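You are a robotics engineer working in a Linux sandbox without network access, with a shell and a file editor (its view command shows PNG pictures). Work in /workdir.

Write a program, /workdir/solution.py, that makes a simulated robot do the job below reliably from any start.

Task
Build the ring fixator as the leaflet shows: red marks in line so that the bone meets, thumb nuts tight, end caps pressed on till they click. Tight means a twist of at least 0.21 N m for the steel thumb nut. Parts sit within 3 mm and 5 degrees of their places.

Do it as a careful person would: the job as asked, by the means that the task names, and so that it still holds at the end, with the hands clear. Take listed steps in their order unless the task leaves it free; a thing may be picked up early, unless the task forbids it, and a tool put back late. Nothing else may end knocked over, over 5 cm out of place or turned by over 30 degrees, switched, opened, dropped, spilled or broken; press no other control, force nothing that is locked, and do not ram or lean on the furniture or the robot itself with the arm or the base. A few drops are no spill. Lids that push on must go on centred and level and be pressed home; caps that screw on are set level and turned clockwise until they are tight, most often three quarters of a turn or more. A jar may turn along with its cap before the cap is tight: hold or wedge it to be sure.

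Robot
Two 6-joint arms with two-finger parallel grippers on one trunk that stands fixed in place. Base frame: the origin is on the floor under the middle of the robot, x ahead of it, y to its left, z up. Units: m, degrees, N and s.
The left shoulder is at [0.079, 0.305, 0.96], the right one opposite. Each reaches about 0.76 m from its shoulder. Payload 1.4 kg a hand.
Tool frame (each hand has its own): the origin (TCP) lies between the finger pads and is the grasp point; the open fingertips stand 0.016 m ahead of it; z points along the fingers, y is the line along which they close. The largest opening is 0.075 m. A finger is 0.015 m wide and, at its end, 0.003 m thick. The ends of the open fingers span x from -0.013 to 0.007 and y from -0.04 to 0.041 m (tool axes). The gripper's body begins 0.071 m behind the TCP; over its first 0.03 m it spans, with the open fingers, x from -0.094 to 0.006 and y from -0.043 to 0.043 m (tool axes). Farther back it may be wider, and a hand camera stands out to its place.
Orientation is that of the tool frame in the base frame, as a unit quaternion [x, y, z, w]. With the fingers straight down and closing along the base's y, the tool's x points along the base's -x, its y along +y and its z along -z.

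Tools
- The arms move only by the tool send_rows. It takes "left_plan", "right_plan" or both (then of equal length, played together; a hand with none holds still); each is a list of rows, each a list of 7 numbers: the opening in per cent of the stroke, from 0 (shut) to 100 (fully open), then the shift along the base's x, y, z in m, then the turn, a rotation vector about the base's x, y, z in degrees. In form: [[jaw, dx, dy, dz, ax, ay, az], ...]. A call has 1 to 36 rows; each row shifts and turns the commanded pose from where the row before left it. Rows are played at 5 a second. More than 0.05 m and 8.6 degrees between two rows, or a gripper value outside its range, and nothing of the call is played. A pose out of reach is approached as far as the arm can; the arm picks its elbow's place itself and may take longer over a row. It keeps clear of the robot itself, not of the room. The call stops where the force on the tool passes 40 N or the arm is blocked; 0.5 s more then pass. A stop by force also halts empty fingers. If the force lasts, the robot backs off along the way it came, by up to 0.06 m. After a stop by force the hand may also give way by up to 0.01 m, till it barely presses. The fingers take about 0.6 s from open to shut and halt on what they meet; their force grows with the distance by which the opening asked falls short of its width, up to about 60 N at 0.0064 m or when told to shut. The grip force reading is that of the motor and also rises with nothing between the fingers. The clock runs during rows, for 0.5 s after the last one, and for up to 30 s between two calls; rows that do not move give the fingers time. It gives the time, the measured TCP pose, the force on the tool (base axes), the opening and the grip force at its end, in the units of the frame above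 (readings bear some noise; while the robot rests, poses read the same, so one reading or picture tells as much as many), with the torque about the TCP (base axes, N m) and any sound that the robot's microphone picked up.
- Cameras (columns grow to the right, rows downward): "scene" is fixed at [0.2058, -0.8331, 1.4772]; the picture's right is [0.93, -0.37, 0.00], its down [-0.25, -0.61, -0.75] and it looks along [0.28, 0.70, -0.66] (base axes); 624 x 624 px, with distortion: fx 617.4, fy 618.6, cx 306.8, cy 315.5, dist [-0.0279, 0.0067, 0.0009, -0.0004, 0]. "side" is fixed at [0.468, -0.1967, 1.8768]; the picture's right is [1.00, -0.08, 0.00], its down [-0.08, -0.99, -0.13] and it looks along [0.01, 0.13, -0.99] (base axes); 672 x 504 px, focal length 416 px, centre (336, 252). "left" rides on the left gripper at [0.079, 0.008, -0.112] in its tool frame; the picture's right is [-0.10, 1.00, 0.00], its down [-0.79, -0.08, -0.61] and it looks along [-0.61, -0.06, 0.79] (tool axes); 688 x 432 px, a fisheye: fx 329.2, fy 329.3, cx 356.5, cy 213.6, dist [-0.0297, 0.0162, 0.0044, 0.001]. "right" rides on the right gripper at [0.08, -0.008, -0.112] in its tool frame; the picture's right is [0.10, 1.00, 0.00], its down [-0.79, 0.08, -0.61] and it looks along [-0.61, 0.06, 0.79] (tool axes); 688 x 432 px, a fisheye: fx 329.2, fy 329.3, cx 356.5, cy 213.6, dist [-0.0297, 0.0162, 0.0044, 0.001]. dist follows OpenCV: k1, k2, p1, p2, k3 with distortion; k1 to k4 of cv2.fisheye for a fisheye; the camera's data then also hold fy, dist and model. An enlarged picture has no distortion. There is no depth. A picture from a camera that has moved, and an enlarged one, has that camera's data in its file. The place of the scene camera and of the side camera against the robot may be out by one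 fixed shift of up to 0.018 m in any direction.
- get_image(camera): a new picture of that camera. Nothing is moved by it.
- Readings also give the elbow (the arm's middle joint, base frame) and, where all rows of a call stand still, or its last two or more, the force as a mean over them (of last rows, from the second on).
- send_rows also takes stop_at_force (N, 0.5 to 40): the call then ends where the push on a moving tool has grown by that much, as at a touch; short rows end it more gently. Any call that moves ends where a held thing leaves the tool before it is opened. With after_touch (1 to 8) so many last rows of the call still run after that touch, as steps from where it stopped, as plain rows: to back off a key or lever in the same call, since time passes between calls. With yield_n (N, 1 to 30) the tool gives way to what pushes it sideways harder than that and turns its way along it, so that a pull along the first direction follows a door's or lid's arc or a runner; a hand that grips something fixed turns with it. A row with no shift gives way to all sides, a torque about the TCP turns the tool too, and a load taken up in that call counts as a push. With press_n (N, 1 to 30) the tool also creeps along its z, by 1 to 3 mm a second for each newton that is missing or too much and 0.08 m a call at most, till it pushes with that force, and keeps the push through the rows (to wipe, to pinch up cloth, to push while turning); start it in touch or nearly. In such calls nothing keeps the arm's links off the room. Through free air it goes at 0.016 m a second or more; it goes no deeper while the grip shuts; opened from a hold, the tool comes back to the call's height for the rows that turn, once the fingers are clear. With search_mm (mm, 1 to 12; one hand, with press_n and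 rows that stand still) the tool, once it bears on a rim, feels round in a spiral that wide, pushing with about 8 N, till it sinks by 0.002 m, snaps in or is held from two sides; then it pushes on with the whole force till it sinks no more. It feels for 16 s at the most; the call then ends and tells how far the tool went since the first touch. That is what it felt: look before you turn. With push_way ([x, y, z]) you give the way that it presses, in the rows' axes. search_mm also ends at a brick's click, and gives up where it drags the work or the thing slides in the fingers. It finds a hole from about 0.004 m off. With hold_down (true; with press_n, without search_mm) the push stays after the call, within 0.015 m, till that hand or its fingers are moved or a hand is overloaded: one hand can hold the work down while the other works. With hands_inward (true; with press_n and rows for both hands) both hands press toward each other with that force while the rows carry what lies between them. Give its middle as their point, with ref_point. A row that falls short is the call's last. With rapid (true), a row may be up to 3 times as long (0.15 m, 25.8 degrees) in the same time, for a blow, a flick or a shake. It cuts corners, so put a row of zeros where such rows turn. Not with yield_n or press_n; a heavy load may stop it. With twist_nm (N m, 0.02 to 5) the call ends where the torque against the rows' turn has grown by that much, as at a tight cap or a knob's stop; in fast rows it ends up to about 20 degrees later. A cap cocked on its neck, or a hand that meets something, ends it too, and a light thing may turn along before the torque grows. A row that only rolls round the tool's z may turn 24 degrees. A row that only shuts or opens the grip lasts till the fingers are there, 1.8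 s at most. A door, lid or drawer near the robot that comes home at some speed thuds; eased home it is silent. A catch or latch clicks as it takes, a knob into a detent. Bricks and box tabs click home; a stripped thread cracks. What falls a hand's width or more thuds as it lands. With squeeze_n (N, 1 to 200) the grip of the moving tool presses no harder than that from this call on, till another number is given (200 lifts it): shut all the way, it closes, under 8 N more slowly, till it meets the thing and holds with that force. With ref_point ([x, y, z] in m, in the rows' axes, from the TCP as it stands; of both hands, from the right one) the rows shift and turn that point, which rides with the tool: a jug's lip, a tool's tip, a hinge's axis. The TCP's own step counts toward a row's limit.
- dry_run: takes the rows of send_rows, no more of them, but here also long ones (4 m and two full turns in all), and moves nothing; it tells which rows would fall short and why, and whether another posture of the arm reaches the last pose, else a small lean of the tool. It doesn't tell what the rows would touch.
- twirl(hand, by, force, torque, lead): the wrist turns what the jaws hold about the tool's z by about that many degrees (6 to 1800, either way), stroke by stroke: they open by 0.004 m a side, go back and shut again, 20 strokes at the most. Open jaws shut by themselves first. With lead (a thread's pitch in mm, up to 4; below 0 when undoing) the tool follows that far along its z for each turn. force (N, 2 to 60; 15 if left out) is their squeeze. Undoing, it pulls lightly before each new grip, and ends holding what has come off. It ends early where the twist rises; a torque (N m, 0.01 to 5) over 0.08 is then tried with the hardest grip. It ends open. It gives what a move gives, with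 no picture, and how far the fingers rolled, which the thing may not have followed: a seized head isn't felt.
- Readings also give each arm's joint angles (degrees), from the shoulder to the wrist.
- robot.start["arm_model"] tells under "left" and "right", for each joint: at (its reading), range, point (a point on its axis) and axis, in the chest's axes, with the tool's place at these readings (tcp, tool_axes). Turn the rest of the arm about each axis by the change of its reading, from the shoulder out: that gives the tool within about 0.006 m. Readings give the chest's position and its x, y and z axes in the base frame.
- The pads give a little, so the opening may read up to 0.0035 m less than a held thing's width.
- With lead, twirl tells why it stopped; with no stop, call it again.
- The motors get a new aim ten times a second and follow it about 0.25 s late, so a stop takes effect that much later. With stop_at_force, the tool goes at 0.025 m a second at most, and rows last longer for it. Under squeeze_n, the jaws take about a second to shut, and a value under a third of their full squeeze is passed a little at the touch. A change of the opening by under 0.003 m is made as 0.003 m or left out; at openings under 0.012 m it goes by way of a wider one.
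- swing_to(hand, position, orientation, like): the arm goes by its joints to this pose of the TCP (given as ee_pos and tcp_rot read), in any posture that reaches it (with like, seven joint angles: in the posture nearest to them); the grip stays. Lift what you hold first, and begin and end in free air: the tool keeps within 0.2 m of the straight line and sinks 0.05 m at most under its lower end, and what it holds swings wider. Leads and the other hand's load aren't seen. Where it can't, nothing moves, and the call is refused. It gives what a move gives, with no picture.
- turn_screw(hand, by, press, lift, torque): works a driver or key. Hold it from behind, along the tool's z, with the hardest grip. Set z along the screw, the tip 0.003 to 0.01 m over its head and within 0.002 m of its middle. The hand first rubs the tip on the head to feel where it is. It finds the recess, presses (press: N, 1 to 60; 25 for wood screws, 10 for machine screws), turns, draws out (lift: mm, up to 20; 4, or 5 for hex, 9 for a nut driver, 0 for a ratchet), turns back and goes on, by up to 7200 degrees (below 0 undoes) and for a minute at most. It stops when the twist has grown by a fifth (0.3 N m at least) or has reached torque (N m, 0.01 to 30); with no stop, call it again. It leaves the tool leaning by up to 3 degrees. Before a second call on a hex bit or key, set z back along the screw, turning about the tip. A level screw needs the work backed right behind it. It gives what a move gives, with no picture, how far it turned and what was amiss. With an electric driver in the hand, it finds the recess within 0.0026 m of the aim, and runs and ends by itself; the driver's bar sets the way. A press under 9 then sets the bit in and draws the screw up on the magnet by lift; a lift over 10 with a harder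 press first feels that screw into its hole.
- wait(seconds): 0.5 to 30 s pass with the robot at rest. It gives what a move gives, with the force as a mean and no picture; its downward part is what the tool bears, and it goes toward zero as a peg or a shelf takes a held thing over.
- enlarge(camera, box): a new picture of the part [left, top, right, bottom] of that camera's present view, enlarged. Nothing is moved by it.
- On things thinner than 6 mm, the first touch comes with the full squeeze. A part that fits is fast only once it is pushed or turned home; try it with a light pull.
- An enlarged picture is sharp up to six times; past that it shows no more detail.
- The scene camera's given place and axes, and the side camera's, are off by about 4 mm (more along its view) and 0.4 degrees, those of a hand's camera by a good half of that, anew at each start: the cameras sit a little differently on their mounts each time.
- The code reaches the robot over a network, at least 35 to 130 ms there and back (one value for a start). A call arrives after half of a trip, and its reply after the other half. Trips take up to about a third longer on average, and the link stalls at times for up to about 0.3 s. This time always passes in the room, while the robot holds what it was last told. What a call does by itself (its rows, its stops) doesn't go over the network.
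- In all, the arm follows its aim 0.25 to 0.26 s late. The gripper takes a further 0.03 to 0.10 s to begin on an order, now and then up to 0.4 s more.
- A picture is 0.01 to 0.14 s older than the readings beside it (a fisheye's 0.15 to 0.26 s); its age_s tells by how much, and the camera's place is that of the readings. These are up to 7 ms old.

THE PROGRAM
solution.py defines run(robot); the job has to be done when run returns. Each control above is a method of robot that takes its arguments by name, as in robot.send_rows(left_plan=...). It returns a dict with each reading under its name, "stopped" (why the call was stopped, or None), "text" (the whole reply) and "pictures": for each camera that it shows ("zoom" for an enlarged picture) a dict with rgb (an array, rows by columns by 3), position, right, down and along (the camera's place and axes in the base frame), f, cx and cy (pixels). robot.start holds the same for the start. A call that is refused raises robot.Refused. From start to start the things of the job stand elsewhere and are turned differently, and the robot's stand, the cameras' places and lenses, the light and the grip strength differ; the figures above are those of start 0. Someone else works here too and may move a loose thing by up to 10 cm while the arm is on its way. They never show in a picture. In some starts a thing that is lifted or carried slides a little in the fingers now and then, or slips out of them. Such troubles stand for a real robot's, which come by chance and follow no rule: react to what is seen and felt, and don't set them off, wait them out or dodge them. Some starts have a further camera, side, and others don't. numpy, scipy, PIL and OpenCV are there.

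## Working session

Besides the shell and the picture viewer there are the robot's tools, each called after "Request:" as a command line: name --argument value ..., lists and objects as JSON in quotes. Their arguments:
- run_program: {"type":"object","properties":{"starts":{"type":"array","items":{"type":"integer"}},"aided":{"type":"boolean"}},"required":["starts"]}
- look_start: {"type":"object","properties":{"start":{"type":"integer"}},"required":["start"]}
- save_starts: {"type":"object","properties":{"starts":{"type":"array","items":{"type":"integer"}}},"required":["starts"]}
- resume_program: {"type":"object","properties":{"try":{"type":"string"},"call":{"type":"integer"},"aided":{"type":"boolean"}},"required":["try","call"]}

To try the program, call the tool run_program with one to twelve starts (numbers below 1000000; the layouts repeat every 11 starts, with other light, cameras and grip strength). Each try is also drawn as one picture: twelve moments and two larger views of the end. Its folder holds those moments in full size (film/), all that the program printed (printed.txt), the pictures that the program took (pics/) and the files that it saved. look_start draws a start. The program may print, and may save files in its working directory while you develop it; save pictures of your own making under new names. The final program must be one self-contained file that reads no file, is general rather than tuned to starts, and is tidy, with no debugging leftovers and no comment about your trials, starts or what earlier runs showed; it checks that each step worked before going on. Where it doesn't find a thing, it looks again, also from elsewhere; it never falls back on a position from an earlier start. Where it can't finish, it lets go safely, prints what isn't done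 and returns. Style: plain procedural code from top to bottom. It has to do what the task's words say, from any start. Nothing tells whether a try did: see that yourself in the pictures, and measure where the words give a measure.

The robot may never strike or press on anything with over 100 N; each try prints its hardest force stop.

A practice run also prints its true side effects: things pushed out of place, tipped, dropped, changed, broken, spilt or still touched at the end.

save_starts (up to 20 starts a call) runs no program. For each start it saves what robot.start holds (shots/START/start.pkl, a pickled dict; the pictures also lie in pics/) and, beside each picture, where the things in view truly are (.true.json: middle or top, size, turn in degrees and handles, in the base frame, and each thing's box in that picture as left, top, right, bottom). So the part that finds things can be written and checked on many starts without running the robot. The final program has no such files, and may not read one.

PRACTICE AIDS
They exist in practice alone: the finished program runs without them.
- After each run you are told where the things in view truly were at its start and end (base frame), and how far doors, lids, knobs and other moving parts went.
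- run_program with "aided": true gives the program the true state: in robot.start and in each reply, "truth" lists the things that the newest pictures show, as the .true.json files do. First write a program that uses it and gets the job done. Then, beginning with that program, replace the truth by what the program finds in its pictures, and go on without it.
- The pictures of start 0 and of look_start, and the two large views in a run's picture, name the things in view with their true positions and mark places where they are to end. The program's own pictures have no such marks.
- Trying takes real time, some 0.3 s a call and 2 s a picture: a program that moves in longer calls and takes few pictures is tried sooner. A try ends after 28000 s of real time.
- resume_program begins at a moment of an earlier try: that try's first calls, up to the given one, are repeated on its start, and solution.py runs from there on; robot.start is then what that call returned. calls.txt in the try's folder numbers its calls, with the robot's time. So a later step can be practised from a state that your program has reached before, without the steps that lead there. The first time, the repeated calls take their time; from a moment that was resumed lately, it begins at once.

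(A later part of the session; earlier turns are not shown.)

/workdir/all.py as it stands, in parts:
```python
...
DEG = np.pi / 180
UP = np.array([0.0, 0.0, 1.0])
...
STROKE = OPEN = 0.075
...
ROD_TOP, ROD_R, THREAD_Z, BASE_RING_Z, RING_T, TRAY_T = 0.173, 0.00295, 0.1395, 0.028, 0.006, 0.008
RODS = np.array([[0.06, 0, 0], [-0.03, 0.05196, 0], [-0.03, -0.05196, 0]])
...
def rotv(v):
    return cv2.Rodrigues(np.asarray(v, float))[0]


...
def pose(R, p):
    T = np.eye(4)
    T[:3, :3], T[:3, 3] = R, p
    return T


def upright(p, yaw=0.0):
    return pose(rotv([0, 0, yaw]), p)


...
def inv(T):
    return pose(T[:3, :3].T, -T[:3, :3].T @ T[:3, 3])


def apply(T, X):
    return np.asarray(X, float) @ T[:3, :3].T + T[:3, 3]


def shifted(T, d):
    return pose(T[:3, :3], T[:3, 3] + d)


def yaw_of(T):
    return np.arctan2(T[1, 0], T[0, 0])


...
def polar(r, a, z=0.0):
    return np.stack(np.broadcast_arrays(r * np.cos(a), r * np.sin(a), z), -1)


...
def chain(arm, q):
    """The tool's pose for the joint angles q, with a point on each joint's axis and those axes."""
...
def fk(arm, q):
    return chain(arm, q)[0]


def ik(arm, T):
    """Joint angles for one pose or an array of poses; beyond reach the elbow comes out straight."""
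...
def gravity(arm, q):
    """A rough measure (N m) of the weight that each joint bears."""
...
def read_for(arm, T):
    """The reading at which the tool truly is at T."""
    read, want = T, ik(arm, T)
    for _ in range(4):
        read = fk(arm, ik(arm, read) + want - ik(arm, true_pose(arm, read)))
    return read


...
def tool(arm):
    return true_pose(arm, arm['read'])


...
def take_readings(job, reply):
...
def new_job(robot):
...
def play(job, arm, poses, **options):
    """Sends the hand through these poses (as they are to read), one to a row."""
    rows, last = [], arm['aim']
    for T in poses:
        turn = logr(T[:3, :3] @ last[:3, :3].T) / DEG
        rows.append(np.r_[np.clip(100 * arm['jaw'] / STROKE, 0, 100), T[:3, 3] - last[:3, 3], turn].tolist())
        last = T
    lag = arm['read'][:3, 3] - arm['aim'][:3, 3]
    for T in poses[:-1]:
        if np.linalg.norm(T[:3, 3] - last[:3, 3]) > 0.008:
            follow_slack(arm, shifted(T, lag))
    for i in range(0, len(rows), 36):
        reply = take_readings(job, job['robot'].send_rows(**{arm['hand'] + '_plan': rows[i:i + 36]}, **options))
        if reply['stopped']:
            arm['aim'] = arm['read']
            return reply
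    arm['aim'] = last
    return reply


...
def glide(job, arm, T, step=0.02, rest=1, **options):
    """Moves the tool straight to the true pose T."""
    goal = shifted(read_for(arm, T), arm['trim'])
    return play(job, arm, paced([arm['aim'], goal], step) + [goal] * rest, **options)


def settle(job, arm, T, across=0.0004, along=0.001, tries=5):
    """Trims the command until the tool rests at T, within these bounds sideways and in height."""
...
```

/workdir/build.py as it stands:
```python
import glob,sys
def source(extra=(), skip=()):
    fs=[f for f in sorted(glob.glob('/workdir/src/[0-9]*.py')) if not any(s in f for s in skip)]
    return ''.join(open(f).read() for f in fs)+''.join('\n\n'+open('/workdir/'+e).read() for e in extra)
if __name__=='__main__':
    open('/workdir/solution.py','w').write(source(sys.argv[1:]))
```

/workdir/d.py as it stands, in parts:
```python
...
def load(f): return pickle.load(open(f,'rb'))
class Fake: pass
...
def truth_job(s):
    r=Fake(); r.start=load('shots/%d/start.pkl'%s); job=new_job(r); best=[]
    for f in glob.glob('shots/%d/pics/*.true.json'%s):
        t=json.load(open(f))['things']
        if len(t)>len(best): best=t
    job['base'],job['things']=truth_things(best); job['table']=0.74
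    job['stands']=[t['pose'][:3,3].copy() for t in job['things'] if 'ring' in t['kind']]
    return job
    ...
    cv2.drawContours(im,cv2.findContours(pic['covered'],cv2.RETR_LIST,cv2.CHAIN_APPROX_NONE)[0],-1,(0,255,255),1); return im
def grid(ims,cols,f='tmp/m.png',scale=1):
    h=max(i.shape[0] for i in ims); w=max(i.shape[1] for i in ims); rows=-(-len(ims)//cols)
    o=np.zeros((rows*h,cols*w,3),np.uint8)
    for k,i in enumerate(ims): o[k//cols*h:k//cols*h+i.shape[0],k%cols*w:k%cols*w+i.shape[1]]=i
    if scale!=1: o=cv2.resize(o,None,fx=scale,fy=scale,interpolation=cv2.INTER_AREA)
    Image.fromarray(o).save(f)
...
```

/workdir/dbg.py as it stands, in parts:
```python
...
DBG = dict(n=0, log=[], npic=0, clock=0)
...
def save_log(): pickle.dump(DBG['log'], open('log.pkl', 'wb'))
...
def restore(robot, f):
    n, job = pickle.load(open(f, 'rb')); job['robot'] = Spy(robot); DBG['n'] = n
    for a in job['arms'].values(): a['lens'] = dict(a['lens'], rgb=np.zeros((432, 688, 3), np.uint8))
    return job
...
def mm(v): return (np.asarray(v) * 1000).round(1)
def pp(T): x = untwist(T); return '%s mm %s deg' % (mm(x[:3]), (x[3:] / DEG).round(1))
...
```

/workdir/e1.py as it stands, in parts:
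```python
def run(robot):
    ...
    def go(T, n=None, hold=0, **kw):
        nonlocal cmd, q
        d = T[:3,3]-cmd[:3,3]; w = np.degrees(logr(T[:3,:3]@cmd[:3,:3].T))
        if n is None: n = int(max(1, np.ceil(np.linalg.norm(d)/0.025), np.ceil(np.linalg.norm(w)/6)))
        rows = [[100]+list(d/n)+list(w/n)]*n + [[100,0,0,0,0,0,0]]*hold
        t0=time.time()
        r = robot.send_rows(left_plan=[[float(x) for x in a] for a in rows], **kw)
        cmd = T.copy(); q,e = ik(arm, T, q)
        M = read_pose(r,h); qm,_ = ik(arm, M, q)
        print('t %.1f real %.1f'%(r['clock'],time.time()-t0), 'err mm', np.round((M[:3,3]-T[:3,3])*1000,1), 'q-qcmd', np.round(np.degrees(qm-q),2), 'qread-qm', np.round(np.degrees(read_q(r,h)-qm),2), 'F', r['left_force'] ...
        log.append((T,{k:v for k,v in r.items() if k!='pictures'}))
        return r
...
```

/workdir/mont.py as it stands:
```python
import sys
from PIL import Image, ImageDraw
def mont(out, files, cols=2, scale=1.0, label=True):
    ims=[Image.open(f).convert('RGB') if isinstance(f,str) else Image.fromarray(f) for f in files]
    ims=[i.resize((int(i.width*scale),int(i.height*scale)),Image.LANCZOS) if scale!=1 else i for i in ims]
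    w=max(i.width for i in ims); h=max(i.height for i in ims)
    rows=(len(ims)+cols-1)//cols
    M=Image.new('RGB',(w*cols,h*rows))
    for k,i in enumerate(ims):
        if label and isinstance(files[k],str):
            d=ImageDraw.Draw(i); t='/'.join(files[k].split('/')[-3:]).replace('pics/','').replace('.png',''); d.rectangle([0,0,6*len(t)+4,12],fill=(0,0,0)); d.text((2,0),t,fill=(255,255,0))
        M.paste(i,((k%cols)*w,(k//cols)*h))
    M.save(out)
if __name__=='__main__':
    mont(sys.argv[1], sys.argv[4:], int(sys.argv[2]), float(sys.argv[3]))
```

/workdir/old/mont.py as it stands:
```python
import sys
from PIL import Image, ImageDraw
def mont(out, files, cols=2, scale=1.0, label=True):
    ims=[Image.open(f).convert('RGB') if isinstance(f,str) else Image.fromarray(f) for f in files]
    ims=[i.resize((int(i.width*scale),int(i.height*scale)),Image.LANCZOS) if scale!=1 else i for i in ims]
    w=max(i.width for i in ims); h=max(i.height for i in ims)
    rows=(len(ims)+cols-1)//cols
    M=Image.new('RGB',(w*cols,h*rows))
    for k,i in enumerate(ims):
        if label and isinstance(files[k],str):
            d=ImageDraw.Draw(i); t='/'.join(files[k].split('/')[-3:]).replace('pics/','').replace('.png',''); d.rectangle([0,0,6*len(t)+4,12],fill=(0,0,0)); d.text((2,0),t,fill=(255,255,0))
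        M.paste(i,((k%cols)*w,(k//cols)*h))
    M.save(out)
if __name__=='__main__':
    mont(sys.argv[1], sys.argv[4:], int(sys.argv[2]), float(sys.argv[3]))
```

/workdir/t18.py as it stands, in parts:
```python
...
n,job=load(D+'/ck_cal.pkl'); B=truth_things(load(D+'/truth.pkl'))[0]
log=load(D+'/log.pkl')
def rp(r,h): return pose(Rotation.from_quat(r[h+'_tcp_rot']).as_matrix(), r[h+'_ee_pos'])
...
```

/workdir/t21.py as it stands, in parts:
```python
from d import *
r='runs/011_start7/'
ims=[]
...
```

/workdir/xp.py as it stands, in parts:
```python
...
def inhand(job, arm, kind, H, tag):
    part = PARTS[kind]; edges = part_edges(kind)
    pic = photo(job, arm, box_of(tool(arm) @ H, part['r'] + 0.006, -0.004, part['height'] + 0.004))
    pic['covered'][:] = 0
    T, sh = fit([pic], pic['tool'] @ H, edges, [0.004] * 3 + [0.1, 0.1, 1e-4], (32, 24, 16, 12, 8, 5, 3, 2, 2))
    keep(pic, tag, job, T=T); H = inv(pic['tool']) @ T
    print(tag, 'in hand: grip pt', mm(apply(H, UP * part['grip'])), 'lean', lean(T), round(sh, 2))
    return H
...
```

```bash
cd /workdir && cat > t22.py <<'EOF'
from d import *
import sys
def replay(run, s):
    r=Fake(); r.start=load('shots/%d/start.pkl'%s); job=new_job(r); log=load(run+'/log.pkl'); out=[]
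    for n,name,kw,rep in log:
        if name!='send_rows': continue
        for h,arm in job['arms'].items():
            if h+'_plan' in kw:
                qs=[ik(arm,arm['aim'])]
                for row in kw[h+'_plan']:
                    A=arm['aim']; arm['aim']=pose(rotv(np.array(row[4:])*DEG)@A[:3,:3],A[:3,3]+row[1:4]); qs.append(ik(arm,arm['aim']))
                take_readings(job,rep)
                out.append((n,h,np.array(qs),ik(arm,arm['read']),arm['aim'],arm['read'],rep,gravity(arm,qs[-1])))
    return job,out
if __name__=='__main__':
    job,out=replay('runs/011_start7',7)
    last=None
    for n,h,qs,qr,A,Rd,rep,g in out:
        if h=='left' and 45<n<112:
            print(n,len(qs)-1,'dq',((qs[-1]-qs[max(0,len(qs)-6)])/DEG).round(2),'cmd-read',((qs[-1]-qr)/DEG).round(2),'pos',((A[:3,3]-Rd[:3,3])*1000).round(1),rep['left_force'])
EOF
python3 t22.py
```

```text
47 22 dq [ -0.02  13.7    6.55 -20.19  -0.01  -0.02] cmd-read [-0.07  0.1  -0.24  0.88  0.1   0.13] pos [-1.1 -1.3 -1.2] [0.3, -0.2, 0.5]
49 5 dq [ 0.07  6.89  0.1  -6.68  0.21  0.36] cmd-read [-0.09  0.09 -0.31  0.28  0.29  0.3 ] pos [ 1.1 -0.8  0.5] [-0.2, 0.8, 0.5]
50 2 dq [ 0.02  0.09 -0.17  0.02 -0.05 -0.09] cmd-read [-0.08  0.16 -0.42  0.37  0.11  0.15] pos [ 1.3 -0.2  0.1] [0.3, 0.1, -0.4]
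51 2 dq [-0.03  0.04 -0.08  0.01 -0.03 -0.04] cmd-read [-0.11  0.2  -0.51  0.38  0.08  0.11] pos [ 1.7 -0.2  0.1] [0.1, -0.5, 0.1]
52 2 dq [-0.04  0.04 -0.08  0.01 -0.03 -0.04] cmd-read [-0.13  0.16 -0.33  0.28  0.16  0.07] pos [ 1.  -0.9 -0.1] [-0.5, -0.7, 0.0]
53 2 dq [-0.09 -0.1   0.24 -0.2  -0.05 -0.08] cmd-read [-0.13  0.09 -0.12  0.16  0.17  0.09] pos [ 0.3 -1.3 -0.2] [-0.1, -0.1, 0.5]
54 2 dq [-0.18 -0.11  0.27 -0.23 -0.06 -0.1 ] cmd-read [-0.12 -0.01 -0.02  0.13  0.06  0.22] pos [ 0.1 -0.9  0. ] [-0.1, 0.3, 0.3]
56 1 dq [0. 0. 0. 0. 0. 0.] cmd-read [-0.15 -0.02 -0.13  0.45  0.1   0.11] pos [-0.1 -1.4 -0.1] [0.1, 0.1, -0.2]
57 6 dq [ 0.03 -4.98 -0.55  5.5   0.    0.01] cmd-read [-0.12 -0.44 -0.46  0.38  0.26  0.16] pos [ 2.9 -0.1  4.7] [1.1, -0.3, -0.1]
59 22 dq [-7.44  3.97 -1.27 -5.   -4.1  -3.93] cmd-read [ 0.15  0.43 -0.22 -0.21  0.23 -0.24] pos [ 1.5 -0.1 -1.9] [0.8, 0.1, 0.2]
60 2 dq [-0.    0.34 -0.23 -0.11  0.03  0.02] cmd-read [ 0.05  0.56 -0.57 -0.06  0.2  -0.17] pos [ 1.8 -1.4 -1.1] [-2.9, 1.6, -0.5]
61 2 dq [ 0.16  0.22 -0.35  0.14  0.05  0.03] cmd-read [ 0.21  0.51 -0.62 -0.13  0.35 -0.17] pos [ 2.8 -0.6  0. ] [-0.3, 0.2, -0.2]
62 2 dq [ 0.02  0.04 -0.29  0.26  0.02  0.01] cmd-read [ 0.19  0.56 -0.82  0.21  0.24 -0.15] pos [ 2.8 -0.4  0. ] [-0.7, 0.3, -0.4]
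63 2 dq [ 0.1  -0.    0.    0.01  0.06  0.03] cmd-read [ 0.23  0.52 -0.78  0.19  0.24 -0.15] pos [ 2.9 -0.   0. ] [-1.7, 0.1, -0.5]
64 2 dq [ 0.15 -0.02  0.03  0.    0.07  0.04] cmd-read [ 0.23  0.41 -0.49 -0.03  0.36 -0.11] pos [ 2.3  0.1 -0.2] [0.1, 0.3, 0.3]
67 2 dq [-0.23  0.1   1.02 -0.43 -0.86  0.93] cmd-read [ 0.1   0.41 -0.4   0.13  0.2   0.32] pos [ 1.4 -0.1 -1.5] [0.2, -0.4, 0.4]
68 2 dq [-0.38 -0.23  0.57 -0.37 -0.24 -0.14] cmd-read [-0.02  0.2  -0.41  0.08  0.26  0.28] pos [ 0.7 -1.4  0.9] [0.8, -0.2, -0.2]
69 2 dq [-0.37 -0.09 -0.19  0.25 -0.2  -0.12] cmd-read [-0.11  0.13 -0.37 -0.26 -0.02  0.08] pos [ 1.2 -2.   2.2] [-1.2, 0.4, -0.6]
70 2 dq [ 0.1   0.1  -0.49  0.41  0.09  0.05] cmd-read [-0.17  0.04 -0.15 -0.26  0.01  0.14] pos [ 0.1 -2.1  1.6] [-2.4, 1.5, 0.2]
71 2 dq [ 0.29 -0.14  0.21 -0.06  0.11  0.07] cmd-read [-0.    0.01 -0.15 -0.19 -0.16  0.08] pos [ 1.3 -0.2  1.6] [0.5, 0.1, -0.4]
72 2 dq [ 0.25 -0.03  0.04  0.01  0.14  0.09] cmd-read [ 0.12 -0.   -0.11 -0.28  0.14  0.1 ] pos [1.5 0.1 1.8] [0.1, 0.2, 0.5]
74 4 dq [-0.01  0.36  0.84 -1.2  -0.01 -0.  ] cmd-read [-0.01  0.27  0.4  -0.89 -0.07  0.07] pos [ 0.9 -0.4 -2.8] [-0.2, 0.1, -0.1]
75 4 dq [-0.01  0.39  0.8  -1.19 -0.01 -0.  ] cmd-read [-0.02  0.29  0.32 -0.39 -0.26  0.12] pos [ 0.2  0.6 -4.1] [-0.8, 0.1, 0.5]
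77 4 dq [0. 0. 0. 0. 0. 0.] cmd-read [ 0.06  0.27 -0.26  0.33 -0.02  0.2 ] pos [ 0.6  0.6 -1.8] [0.6, 0.0, 0.1]
78 4 dq [-0.06 -1.09 -2.51  3.6   0.02  0.01] cmd-read [ 0.11 -0.2  -0.74  0.48  0.33  0.12] pos [ 1.3 -0.5  6.1] [0.1, -0.2, 0.2]
80 20 dq [ -0.03  12.91   5.74 -18.6   -0.02  -0.03] cmd-read [-0.07  0.33  0.03  0.09  0.06 -0.14] pos [-1.2 -1.3 -2.9] [0.9, 0.1, 1.2]
82 5 dq [ 0.46  6.16  0.22 -6.13  0.29  0.33] cmd-read [ 0.    0.35 -0.35  0.19  0.03  0.21] pos [ 0.7  0.3 -1.5] [0.6, -0.6, 0.5]
83 2 dq [ 0.25  0.3  -0.26  0.03  0.1   0.11] cmd-read [-0.01  0.18 -0.46  0.16  0.07  0.09] pos [2.  0.5 0.5] [-0.2, -0.4, 0.8]
84 2 dq [-0.15 -0.08 -0.25  0.25 -0.11 -0.12] cmd-read [-0.13  0.11 -0.26  0.04 -0.18 -0.18] pos [ 1.3 -0.2  0.1] [-0.9, 0.3, -0.5]
85 2 dq [-0.14 -0.08  0.2  -0.18 -0.09 -0.09] cmd-read [-0.19  0.06 -0.22  0.04 -0.2  -0.21] pos [ 1.3 -0.7  0.3] [-0.8, -0.3, 0.1]
86 2 dq [-0.21 -0.03  0.1  -0.14 -0.1  -0.11] cmd-read [-0.23  0.03 -0.09  0.06 -0.37 -0.19] pos [ 0.6 -0.8 -0.3] [0.4, 0.4, -0.4]
87 2 dq [-0.18 -0.08  0.19 -0.13 -0.04 -0.04] cmd-read [-0.23 -0.09 -0.2   0.47 -0.3  -0.02] pos [ 0.6 -1.   0.2] [0.8, 1.0, 0.4]
89 1 dq [0. 0. 0. 0. 0. 0.] cmd-read [-0.03 -0.03 -0.12  0.05  0.35 -0.34] pos [ 0.6 -1.2  1. ] [-0.1, 0.8, 0.5]
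90 6 dq [ 0.01 -4.59 -0.35  4.92  0.01  0.01] cmd-read [-0.08 -0.34 -0.48  0.12  0.29  0.  ] pos [ 3.4 -0.2  5.1] [1.2, 1.0, -1.5]
92 20 dq [-8.29  1.32  2.17 -3.98 -1.07 -0.74] cmd-read [-0.03  0.26 -0.21  0.26 -0.17  0.13] pos [ 0.5  0.1 -1.5] [0.5, 0.2, -0.6]
93 2 dq [ 0.27  0.18 -0.   -0.12  0.13  0.12] cmd-read [-0.01  0.26 -0.35  0.27 -0.19  0.18] pos [ 1.1 -0.1 -0.5] [-1.0, -0.3, -0.1]
94 2 dq [ 0.1   0.12 -0.16  0.04  0.01  0.01] cmd-read [ 0.09  0.23 -0.41 -0.03  0.11 -0.12] pos [ 1.8 -0.5  1.1] [0.2, -0.1, 0.8]
95 2 dq [-0.12  0.03 -0.38  0.31 -0.09 -0.08] cmd-read [ 0.06  0.21 -0.44  0.12  0.03 -0.25] pos [ 1.5 -0.5  1. ] [0.6, 0.1, -0.5]
96 2 dq [-0.21 -0.07  0.1  -0.08 -0.1  -0.08] cmd-read [ 0.03  0.15 -0.36  0.06  0.22 -0.23] pos [ 0.7 -1.   1.2] [0.6, 0.1, -0.7]
97 2 dq [-0.31 -0.1   0.15 -0.11 -0.14 -0.12] cmd-read [ 0.06  0.05 -0.21 -0.1   0.31 -0.25] pos [ 0.5 -0.8  1.5] [0.8, -0.9, 0.3]
100 2 dq [-0.1   0.74  0.38 -0.42 -0.26  0.22] cmd-read [-0.08  0.39 -0.28 -0.31 -0.07 -0.08] pos [ 1.5 -1.5 -0.5] [-0.5, 0.6, 0.1]
101 2 dq [ 0.21  0.22 -0.31  0.15  0.14  0.13] cmd-read [ 0.05  0.27 -0.37 -0.16  0.06  0.11] pos [ 2.1 -0.8  0.8] [-0.3, 0.6, -0.7]
102 2 dq [ 0.27  0.06 -0.1   0.1   0.14  0.13] cmd-read [ 0.11  0.26 -0.25 -0.21  0.26  0.  ] pos [ 1.5 -0.6  0.3] [-0.8, 0.6, -0.6]
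103 2 dq [ 0.17 -0.09  0.12 -0.01  0.04  0.04] cmd-read [ 0.09  0.2  -0.3  -0.03  0.16 -0.07] pos [ 1.3 -0.4  0.6] [-0.4, 0.4, -0.4]
104 2 dq [-0.12 -0.09  0.14 -0.09 -0.1  -0.09] cmd-read [ 0.02  0.07 -0.03 -0.34  0.01 -0.3 ] pos [ 0.8 -0.5  0.5] [0.4, 0.3, 0.2]
105 2 dq [-0.16 -0.09  0.13 -0.08 -0.09 -0.08] cmd-read [-0.04 -0.01  0.07 -0.37  0.01 -0.3 ] pos [ 0.2 -0.7  0.5] [0.8, -0.4, 0.4]
107 4 dq [-0.11  0.47  0.85 -1.31 -0.01 -0.01] cmd-read [-0.09  0.29  0.16 -0.61 -0.11 -0.32] pos [ 0.4 -1.  -1.9] [0.6, -0.1, -0.1]
108 4 dq [-0.07  0.49  0.82 -1.31 -0.01 -0.01] cmd-read [-0.17  0.49  0.49 -0.94 -0.27 -0.08] pos [-0.  -0.9 -5. ] [-1.4, 2.0, 3.1]
109 7 dq [-0.02  1.7   2.1  -3.8  -0.02 -0.02] cmd-read [-0.77  2.81  1.32 -1.84 -2.04  1.03] pos [ -0.9  -0.2 -28.2] [-5.2, 7.0, 9.5]
110 8 dq [ 0.1   2.09  1.66 -3.75 -0.02 -0.02] cmd-read [-0.02  3.44  1.55  2.46 -4.48  1.34] pos [ -4.4  16.4 -48.9] [-4.6, 4.0, 9.2]
111 9 dq [-0.11  2.93  1.24 -4.16 -0.02 -0.02] cmd-read [ 1.3   1.27  1.98  6.97 -3.08  0.27] pos [-13.2  30.1 -45.5] [2.8, -7.9, 1.1]
```

```bash
cd /workdir && cat >> dbg.py <<'EOF'
def replay(robot, ck, logf, upto):
    """job from a checkpoint, with aims and readings carried on to call upto"""
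    job = restore(robot, ck)
    for n, name, kw, rep in pickle.load(open(logf, 'rb')):
        if DBG['n'] < n <= upto and name == 'send_rows':
            for h, arm in job['arms'].items():
                for row in kw.get(h + '_plan', []):
                    A = arm['aim']; arm['aim'] = pose(rotv(np.array(row[4:]) * DEG) @ A[:3, :3], A[:3, 3] + row[1:4]); arm['jaw'] = row[0] / 100 * STROKE
            take_readings(job, rep)
    DBG['n'] = upto
    return job
EOF
cat > e9.py <<'EOF'
def run(robot):
    job = replay(robot, '/workdir/runs/011_start7/ck_cal.pkl', '/workdir/runs/011_start7/log.pkl', 65); L, R = job['arms']['left'], job['arms']['right']
    try:
        pd, _, e = pickle.load(open('/workdir/runs/011_start7/p_s0d.pkl', 'rb')); H = inv(pd['tool']) @ e['T']
        rod = apply(job['base'], RODS[0]); yaw = yaw_of(e['T'])
        at = lambda z, d=(0, 0): upright(rod + [d[0], d[1], z], yaw) @ inv(H)
        where = lambda: mm((tool(L) @ H)[:3, 3] - rod - UP * ROD_TOP)
        for i in range(3): take_readings(job, job['robot'].wait(seconds=0.5)); print('wait', where())
        for rho in (0.0015, 0.003):
          for d in ((0, 0), (0.0015, 0), (0, 0.0015), (-0.0015, 0), (0, -0.0015), (0.002, 0.002), (-0.002, -0.002)):
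            L['trim'] = np.zeros(3)
            glide(job, L, at(ROD_TOP + 0.012, d), 0.005); glide(job, L, at(ROD_TOP + 0.003, d), 0.003); settle(job, L, at(ROD_TOP + 0.003, d), 0.0005, 0.002, 3)
            line = 'rho %s d %s: %s' % (rho, mm(d), where())
            A = L['aim']; n = 0
            for c in range(3):
                poses = []
                for k in range(12):
                    n += 1; poses.append(shifted(A, polar(rho * min(1, n / 6), n * np.pi / 3, -0.0006 * n)))
                play(job, L, poses); line += ' > %s %s' % (where(), L['force'])
            print(line)
            play(job, L, [shifted(A, polar(0.0015, k * np.pi / 3, -0.0216 + 0.002 * k)) for k in range(1, 19)])
            if where()[2] < 0: print('stuck', where())
        H2 = inhand(job, L, 'short spacer', H, 'end'); print(pp(inv(H) @ H2))
    except Exception: traceback.print_exc()
    save_log()
EOF
python3 build.py dbg.py xp.py e9.py; sed -n '60,70p' runs/011_start7/calls.txt
```

```text
60 95.4 s send_rows
61 96.4 s send_rows
62 97.4 s send_rows
63 98.4 s send_rows
64 99.4 s send_rows
65 99.5 s enlarge
66 99.7 s enlarge
67 100.8 s send_rows
68 101.8 s send_rows
69 102.9 s send_rows
70 103.9 s send_rows
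```

Request:
resume_program --try "runs/011_start7" --call 65 --aided true

```text
start 7: the program ran to its end; ended at 371 s after 124 calls; force stops 0; side effects: fix short0 is still touched; picture: runs/012_start7/film.png
truly, at the start (base frame, m): fixator base middle [0.483, -0.05, 0.826], turned -90.0 degrees; blue fixator ring middle [0.531, 0.146, 0.788], turned -6.0 degrees; gold fixator ring middle [0.464, -0.254, 0.786], turned -178.0 degrees; long spacer middle [0.471, 0.331, 0.775], turned -98.0 degrees; short spacer middle [0.478, 0.386, 0.768], turned -98.0 degrees; steel collar middle [0.501, -0.403, 0.752], turned -81.0 degrees; long spacer middle [0.525, 0.324, 0.775], turned -98.0 degrees; short spacer middle [0.533, 0.378, 0.768], turned -98.0 degrees; steel collar middle [0.555, -0.394, 0.752], turned -81.0 degrees; long spacer middle [0.58, 0.316, 0.775], turned -98.0 degrees; short spacer middle [0.587, 0.371, 0.768], turned -98.0 degrees; steel collar middle [0.61, -0.386, 0.752], turned -81.0 degrees; steel thumb nut middle [0.509, -0.452, 0.755], turned -81.0 degrees; end cap middle [0.517, -0.502, 0.756], turned -81.0 degrees; steel thumb nut middle [0.563, -0.444, 0.755], turned -81.0 degrees; end cap middle [0.571, -0.493, 0.756], turned -81.0 degrees
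truly, at the end (base frame, m): fixator base middle [0.483, -0.05, 0.826], turned -90.0 degrees; blue fixator ring middle [0.531, 0.146, 0.788], turned -6.0 degrees; gold fixator ring middle [0.464, -0.254, 0.786], turned -178.0 degrees; long spacer middle [0.47, 0.33, 0.775], turned -97.0 degrees; short spacer middle [0.541, -0.057, 0.944], turned -118.0 degrees; steel collar middle [0.501, -0.403, 0.752], turned -81.0 degrees; long spacer middle [0.525, 0.323, 0.775], turned -97.0 degrees; short spacer middle [0.532, 0.377, 0.768], turned -97.0 degrees; steel collar middle [0.555, -0.394, 0.752], turned -81.0 degrees; long spacer middle [0.58, 0.316, 0.775], turned -97.0 degrees; short spacer middle [0.587, 0.37, 0.768], turned -97.0 degrees; steel collar middle [0.61, -0.386, 0.752], turned -81.0 degrees; steel thumb nut middle [0.509, -0.452, 0.755], turned -81.0 degrees; end cap middle [0.517, -0.502, 0.756], turned -81.0 degrees; steel thumb nut middle [0.563, -0.444, 0.755], turned -81.0 degrees; end cap middle [0.571, -0.493, 0.756], turned -81.0 degrees
wait [ 1.1 -0.3 12.1]
wait [ 1.2 -0.4 12.1]
wait [ 1.2 -0.4 12.2]
rho 0.0015 d [0 0]: [-0.   0.4  2.9] > [ 0.5  0.2 -2. ] [-0.5  0.8  1.2] > [ 0.4 -0.  -2.3] [-3.3  2.5  1.8] > [-0.  -0.9 -3.1] [-7.2  5.1  5.1]
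rho 0.0015 d [1.5 0. ]: [ 1.9 -0.6  2.2] > [ 4.7  0.1 -0.4] [-1.1  0.2  0.9] > [ 7.8 -1.7 -0.8] [-0.8 -0.2  0.8] > [  8.9  -0.8 -13.2] [ 0.7 -0.2 -1.1]
rho 0.0015 d [0.  1.5]: [-1.   0.8  1.8] > [-0.5  0.2 -4.7] [0.  0.4 0.5] > [ -0.5  -0.1 -11.6] [-1.2  0.3 -1.2] > [ -0.7   0.1 -19.4] [-0.6 -0.3 -0.1]
rho 0.0015 d [-1.5  0. ]: [-2.   0.3  3.3] > [-1.2 -0.1 -2.1] [-1.   0.1 -0.4] > [-0.  -0.5 -2.3] [-3.3  3.4  2.5] > [-0.5 -1.3 -2.5] [-2.8  2.8  4.4]
rho 0.0015 d [ 0.  -1.5]: [ 0.  -1.5  1.7] > [ 1.1 -1.  -1.1] [-2.1  1.5  1. ] > [ 5.3 -4.  -1.1] [-1.7  0.1  1.9] > [ 7.7 -5.4 -7.1] [ 1.6 -1.4  0.9]
rho 0.0015 d [2. 2.]: [1.7 2.1 3. ] > [ 3.7  2.8 -0.6] [-0.3  0.1  0. ] > [ 7.4  0.1 -0.9] [-0.8  0.7  0.7] > [ 9.2  0.2 -9.4] [-0.6 -0.1 -0.2]
rho 0.0015 d [-2. -2.]: [-2.1 -2.7  1.5] > [ 0.7 -4.7 -0.4] [ 1.6 -1.5  1. ] > [ 3.2 -7.2 -1.1] [-1.6  0.6  1.1] > [ 4.6 -7.9 -9.4] [ 0.5 -0.1  0.5]
rho 0.003 d [0 0]: [1.3 0.2 2.5] > [ 4.7 -2.1 -0.6] [-0.9  1.   0.4] > [ 7.1 -4.4 -0.8] [-0.7  0.1  1.6] > [  8.3  -5.3 -10.7] [ 0.  -0.7 -1.2]
rho 0.003 d [1.5 0. ]: [2.1 0.3 2.7] > [ 7.1 -1.2 -0.7] [-1.6  0.8  0.2] > [ 9.4  0.8 -8.4] [ 1.1 -0.3 -0.2] > [  9.2   1.  -16.4] [ 0.2 -0.2 -0.4]
rho 0.003 d [0.  1.5]: [0.1 0.5 3.2] > [ 0.7  0.8 -3.7] [-0.3 -0.1  0.2] > [ -0.9  -0.6 -11.2] [-1.4  1.7  0.2] > [ -0.5  -0.2 -17.9] [-0.4  1.  -0.1]
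rho 0.003 d [-1.5  0. ]: [-1.5 -0.1  4. ] > [ 0.6 -0.6 -1.3] [-1.8  0.   1.2] > [-1.  -2.5 -1.8] [-3.4  2.6  2. ] > [-1.1 -2.9 -2.1] [-4.5  3.4  4.2]
rho 0.003 d [ 0.  -1.5]: [ 0.4 -1.5  1.9] > [ 4.3 -3.3 -0.8] [-0.5 -0.2 -0.1] > [ 8.  -5.2 -1.7] [-1.2 -1.1  0.5] > [  8.   -5.5 -13.1] [ 0.4 -1.1  0. ]
rho 0.003 d [2. 2.]: [2.3 1.6 3.6] > [ 5.5  0.3 -0.8] [-0.9  0.7  0.7] > [ 8.5 -1.6 -1.2] [-0.6  0.9 -0.2] > [  9.2   0.6 -13.8] [-0.4  0.1  0.6]
rho 0.003 d [-2. -2.]: [-1.6 -2.2  1.1] > [ 2.2 -4.7 -0.8] [-1.6  0.5  0.2] > [ 3.7 -8.5 -1.7] [-0.1 -0.3  0.8] > [  3.7  -8.7 -12.1] [-0.5 -0.3  0.1]
end in hand: grip pt [ 0.3 -0.4  7.4] lean 0.8 0.78
[-0.1  0.2  0. ] mm [ 0.3  0.1 -0. ] deg
```

```bash
cd /workdir && cat > t23.py <<'EOF'
from t22 import *
job,out=replay('runs/011_start7',7)
l1=[x for x in load('runs/011_start7/log.pkl') if x[0]<=65]+load('runs/012_start7/log.pkl')
os.makedirs('tmp/r',exist_ok=True); pickle.dump(l1,open('tmp/r/log.pkl','wb'))
out+=[o for o in replay('tmp/r',7)[1] if o[0]>65]
A=[];Bv=[];G=[]
for n,h,qs,qr,Aim,Rd,rep,g in out:
    if h!='left': continue
    arm=job['arms'][h]; T,pts,ax=chain(arm,qr)
    F=np.array(rep[h+'_force']); M=np.array(rep[h+'_torque'])
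    tau=(np.cross(ax,T[:3,3]-pts)@F)+ax@M
    A.append(tau); Bv.append(qs[-1]-qr); G.append(g)
A=np.array(A); Bv=np.array(Bv); G=np.array(G)
import PIL.ImageDraw as D
im=Image.new('RGB',(1500,1000),'white'); d=D.Draw(im)
for j in range(6):
    big=np.abs(A[:,j])>np.percentile(np.abs(A[:,j]),85)
    k=np.polyfit(A[big,j],Bv[big,j],1); print(j,'kp',-1/k[0],'off deg',k[1]/DEG,'res deg',np.std(Bv[:,j]-np.polyval(k,A[:,j]))/DEG,'max tau',np.abs(A[:,j]).max())
    ox,oy=250+500*(j%3),250+500*(j//3); sx=230/np.abs(A[:,j]).max(); sy=230/np.abs(Bv[:,j]).max()
    d.line([ox-240,oy,ox+240,oy],fill='grey'); d.line([ox,oy-240,ox,oy+240],fill='grey'); d.text((ox-240,oy-240),'J%d x max %.2f Nm, y max %.2f deg'%(j+1,np.abs(A[:,j]).max(),np.abs(Bv[:,j]).max()/DEG),fill='black')
    for a,b in zip(A[:,j],Bv[:,j]): d.ellipse([ox-a*sx-2,oy-b*sy-2,ox-a*sx+2,oy-b*sy+2],fill='blue')
im.resize((1050,700),Image.LANCZOS).save('tmp/m.png')
EOF
python3 t23.py
```

```text
0 kp 156.13396803098843 off deg 0.033836937324736506 res deg 0.15097512207247277 max tau 2.270809199999999
1 kp 87.41377142598448 off deg 0.503284584343093 res deg 0.33862169567211553 max tau 4.650749456226093
2 kp 83.01952673756408 off deg -0.3361130112544773 res deg 0.33721779994226037 max tau 2.952261138801871
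3 kp 17.275166293171583 off deg 0.9955083933937198 res deg 0.7836042391054814 max tau 1.2483719418588601
4 kp 12.709790362238365 off deg 0.1767837501011189 res deg 0.47500549599186365 max tau 0.5911958826197726
5 kp 16.35960230385473 off deg 0.047275908660185814 res deg 0.17327141003024554 max tau 0.2133814633756213
```

View /workdir/tmp/m.png

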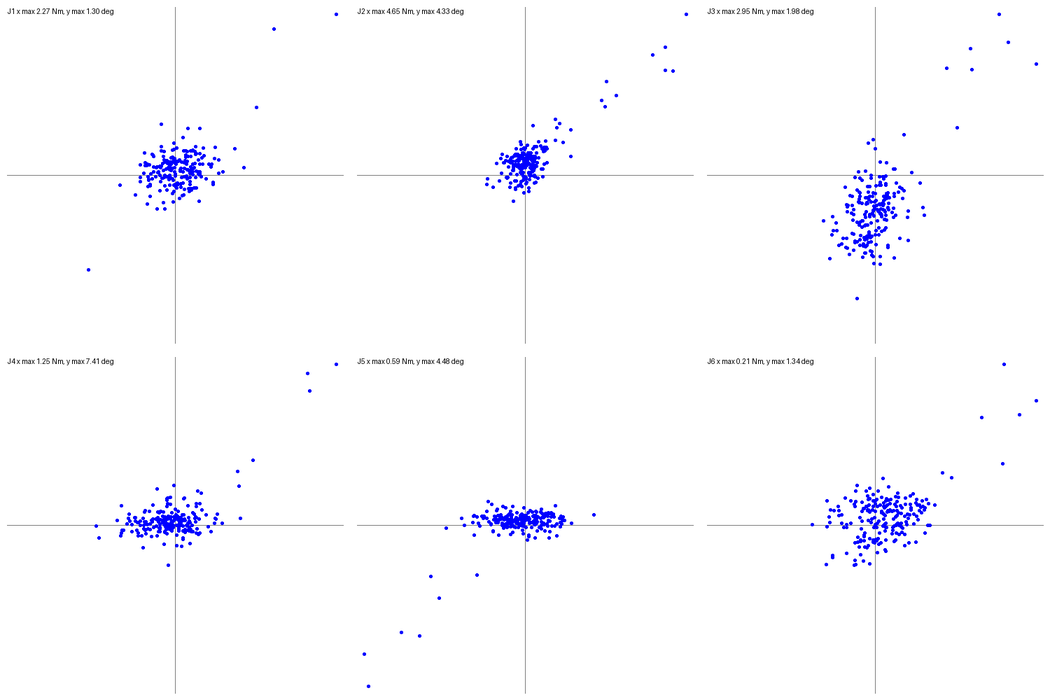

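```bash
cd /workdir && cat >> xp.py <<'EOF'
STIFFNESS = np.array([80.0, 80, 80, 10, 10, 10])
def pressing(arm, T, point, force, torque=np.zeros(3)):
    """The command under which the tool, held up at the true pose T, pushes with force at point (tool axes)."""
    q = ik(arm, shifted(read_for(arm, T), arm['trim']))
    read, points, axes = chain(arm, q)
    return fk(arm, q + (np.cross(axes, apply(read, point) - points) @ force + axes @ torque) / STIFFNESS)
EOF
cat > e9.py <<'EOF'
def run(robot):
    job = replay(robot, '/workdir/runs/011_start7/ck_cal.pkl', '/workdir/runs/011_start7/log.pkl', 65); L, R = job['arms']['left'], job['arms']['right']
    try:
        pd, _, e = pickle.load(open('/workdir/runs/011_start7/p_s0d.pkl', 'rb')); H = inv(pd['tool']) @ e['T']
        rod = apply(job['base'], RODS[0]) + [-0.0005, 0.0001, 0]; yaw = yaw_of(e['T'])
        at = lambda z, d=(0, 0): upright(rod + [d[0], d[1], z], yaw) @ inv(H)
        where = lambda: mm((tool(L) @ H)[:3, 3] - rod - UP * ROD_TOP)
        # degauss test
        for amp in (1, 1, 1, 1.6, 1.6, 1.6):
            L['trim'] = np.zeros(3); glide(job, L, at(ROD_TOP + 0.02, np.random.randn(2) * 0.01), rest=0)
            q = ik(L, read_for(L, at(ROD_TOP + 0.012))); band = np.array([0.2, 0.25, 0.45, 0.8, 0.35, 0.3]) * DEG * [1, 1, -1, 1, 1, 1]
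            play(job, L, [fk(L, q + amp * band * k) for k in (0, 0, 2, -1.7, 1.4, -1.1, 0.8, -0.5, 0.25, 0)])
            print('degauss', amp, where(), ((q - ik(L, L['read'])) / DEG).round(2))
        for i, d in enumerate(((0, 0), (0.0015, 0), (0, 0.0015), (-0.0015, 0), (0, -0.0015), (0.002, 0.002), (-0.002, -0.002), (0.003, -0.002), (-0.003, 0.002), (0, 0))):
            d = np.array(d); L['trim'] = np.zeros(3)
            glide(job, L, at(ROD_TOP + 0.012, d), 0.005); glide(job, L, at(ROD_TOP + 0.004, d), 0.003); settle(job, L, at(ROD_TOP + 0.004, d), 0.0007, 0.01, 1)
            line = 'd %s: %s' % (mm(d), where()); F = -UP * 1.3
            play(job, L, [pressing(L, at(ROD_TOP + z, d), H[:3, 3], F * k) for z, k in ((0.002, 0), (0, 0), (-0.001, 0.3), (-0.001, 0.6), (-0.001, 1), (-0.001, 1))]); line += ' > %s' % where()
            n = 0
            while where()[2] > -4 and n < 32:
                poses = []
                for k in range(8):
                    n += 1; poses.append(pressing(L, at(ROD_TOP - 0.001, d + polar(0.001 + 0.0001 * n, n * np.pi / 4)[:2]), H[:3, 3], F))
                play(job, L, poses); line += ' s> %s' % where()
            if where()[2] <= -4:
                c = where()[:2] / 1000
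                for k in range(2 if i < 9 else 12):
                    z = ROD_TOP + where()[2] / 1000
                    play(job, L, [pressing(L, at(z - dz, c), H[:3, 3], F * 0.4) for dz in (0.003, 0.006, 0.009)]); line += ' d> %s' % where()
                line += str(L['force'])
            print(line)
            z = where()[2] / 1000; c = where()[:2] / 1000
            play(job, L, [pressing(L, at(ROD_TOP + s, c), H[:3, 3], UP * 0.5) for s in np.arange(z, 0.008, 0.004)])
            if where()[2] < 0: print('stuck', where())
        H2 = inhand(job, L, 'short spacer', H, 'end'); print(pp(inv(H) @ H2))
    except Exception: traceback.print_exc()
    save_log()
EOF
python3 build.py dbg.py xp.py e9.py
```

```text
(no output)
```

Request:
resume_program --try "runs/011_start7" --call 65 --aided true

```text
start 7: the program ran to its end; ended at 271 s after 104 calls; force stops 0; side effects: fix short0 is still touched; picture: runs/013_start7/film.png
truly, at the start (base frame, m): fixator base middle [0.483, -0.05, 0.826], turned -90.0 degrees; blue fixator ring middle [0.531, 0.146, 0.788], turned -6.0 degrees; gold fixator ring middle [0.464, -0.254, 0.786], turned -178.0 degrees; long spacer middle [0.471, 0.331, 0.775], turned -98.0 degrees; short spacer middle [0.478, 0.386, 0.768], turned -98.0 degrees; steel collar middle [0.501, -0.403, 0.752], turned -81.0 degrees; long spacer middle [0.525, 0.324, 0.775], turned -98.0 degrees; short spacer middle [0.533, 0.378, 0.768], turned -98.0 degrees; steel collar middle [0.555, -0.394, 0.752], turned -81.0 degrees; long spacer middle [0.58, 0.316, 0.775], turned -98.0 degrees; short spacer middle [0.587, 0.371, 0.768], turned -98.0 degrees; steel collar middle [0.61, -0.386, 0.752], turned -81.0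 degrees; steel thumb nut middle [0.509, -0.452, 0.755], turned -81.0 degrees; end cap middle [0.517, -0.502, 0.756], turned -81.0 degrees; steel thumb nut middle [0.563, -0.444, 0.755], turned -81.0 degrees; end cap middle [0.571, -0.493, 0.756], turned -81.0 degrees
truly, at the end (base frame, m): fixator base middle [0.483, -0.05, 0.826], turned -90.0 degrees; blue fixator ring middle [0.531, 0.146, 0.788], turned -6.0 degrees; gold fixator ring middle [0.464, -0.254, 0.786], turned -178.0 degrees; long spacer middle [0.47, 0.33, 0.775], turned -97.0 degrees; short spacer middle [0.544, -0.051, 0.935], turned -118.0 degrees; steel collar middle [0.501, -0.403, 0.752], turned -81.0 degrees; long spacer middle [0.525, 0.323, 0.775], turned -97.0 degrees; short spacer middle [0.532, 0.377, 0.768], turned -97.0 degrees; steel collar middle [0.555, -0.394, 0.752], turned -81.0 degrees; long spacer middle [0.58, 0.316, 0.775], turned -97.0 degrees; short spacer middle [0.587, 0.37, 0.768], turned -97.0 degrees; steel collar middle [0.61, -0.386, 0.752], turned -81.0 degrees; steel thumb nut middle [0.509, -0.452, 0.755], turned -81.0 degrees; end cap middle [0.517, -0.502, 0.756], turned -81.0 degrees; steel thumb nut middle [0.563, -0.444, 0.755], turned -81.0 degrees; end cap middle [0.571, -0.493, 0.756], turned -81.0 degrees
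degauss 1 [0.3 3.4 9.1] [ 0.03 -0.01 -0.3  -0.16  0.29  0.09]
degauss 1 [-3.9 -0.7  9.3] [ 0.04  0.06 -0.19 -0.57  0.11  0.11]
degauss 1 [-2.5 -1.8 11.6] [ 0.05  0.17 -0.36  0.19 -0.09  0.11]
degauss 1.6 [-3.5 -1.   9.7] [ 0.11  0.1  -0.29 -0.31  0.23 -0.04]
degauss 1.6 [-0.1  2.4  9.3] [ 0.13  0.07 -0.53  0.22  0.32  0.26]
degauss 1.6 [-3.7 -0.2  7.9] [ 0.08 -0.03 -0.28 -0.48  0.37  0.05]
d [0 0]: [-1.3  0.7  4. ] > [-1.5  0.9 -4.3] d> [ -1.    1.5 -13.1] d> [ -1.1   1.2 -21. ][ 1.7 -0.1  0.4]
d [1.5 0. ]: [1.1 0.2 3.9] > [-0.8  1.6 -7.3] d> [ -0.4   1.9 -15.9] d> [ -0.4   1.9 -23.7][ 0.2 -0.8  1. ]
d [0.  1.5]: [-0.8  1.6  3.1] > [-0.4  2.1 -2.6] s> [-0.7  1.9 -5.5] d> [ -0.1   2.4 -12. ] d> [ -0.3   1.8 -19.3][ 1.3 -1.1  0.9]
d [-1.5  0. ]: [-2.9  0.8  1.5] > [-2.2  0.4 -2. ] s> [-1.9  0.4 -4.9] d> [ -1.3   0.9 -13.5] d> [ -1.2   0.8 -21.2][ 0.6 -0.3  0.8]
d [ 0.  -1.5]: [-1.2 -1.   3.6] > [-1.4  0.6 -6.5] d> [ -1.    1.1 -15.2] d> [ -1.1   1.1 -23.1][ 0.6 -1.   0.4]
d [2. 2.]: [1.1 2.7 2.8] > [ 2.2  2.9 -1. ] s> [ 2.9  2.9 -0.9] s> [ 3.4  2.8 -1.1] s> [ 4.5  2.5 -1.2] s> [ 5.3  2.3 -1.1]
d [-2. -2.]: [-3.8 -1.1  2.2] > [-3.3 -1.9 -0.9] s> [-2.6 -2.5 -1.4] s> [-1.3 -3.6 -1.6] s> [-0.7 -3.7 -1.3] s> [ 0.1 -3.9 -1.5]
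d [ 3. -2.]: [ 1.9 -1.9  3.1] > [ 2.1 -2.  -1.2] s> [ 3.4 -1.9 -1.4] s> [ 3.9 -2.  -1.2] s> [ 4.8 -2.6 -0.8] s> [ 5.5 -2.2 -1. ]
d [-3.  2.]: [-4.2  3.   2. ] > [-3.   1.3 -1.2] s> [-3.   1.  -1.1] s> [-2.   0.1 -2.3] s> [-1.   1.4 -6.5] d> [ -0.9   1.2 -16. ] d> [ -0.9   1.  -24.7][ 0.9 -0.6  1.1]
d [0 0]: [-0.1 -0.   3.8] > [-1.4  0.8 -2.8] s> [-1.1  1.3 -8.1] d> [ -0.7   1.5 -16. ] d> [ -0.8   1.2 -24.6] d> [ -0.7   1.4 -32.4] d> [ -0.6   1.3 -40.5] d> [ -0.5   1.3 -48. ] d> [ -0.7   0.9 -56.4] d> [ -0.4   1.3 -63.6] d> [ -0.8   0.9 -71.3] d> [ -0.6   1.  -78.1] d> [ -0.6   0.9 -86.1] d> [ -0.7   1.  -95.2] d> [  -0.7    1.2 -103. ][ 0.8 -0.6  1.3]
end in hand: grip pt [ 0.3 -0.4  7.5] lean 0.3 0.71
[0.  0.1 0. ] mm [ 0.2 -0.  -0. ] deg
```

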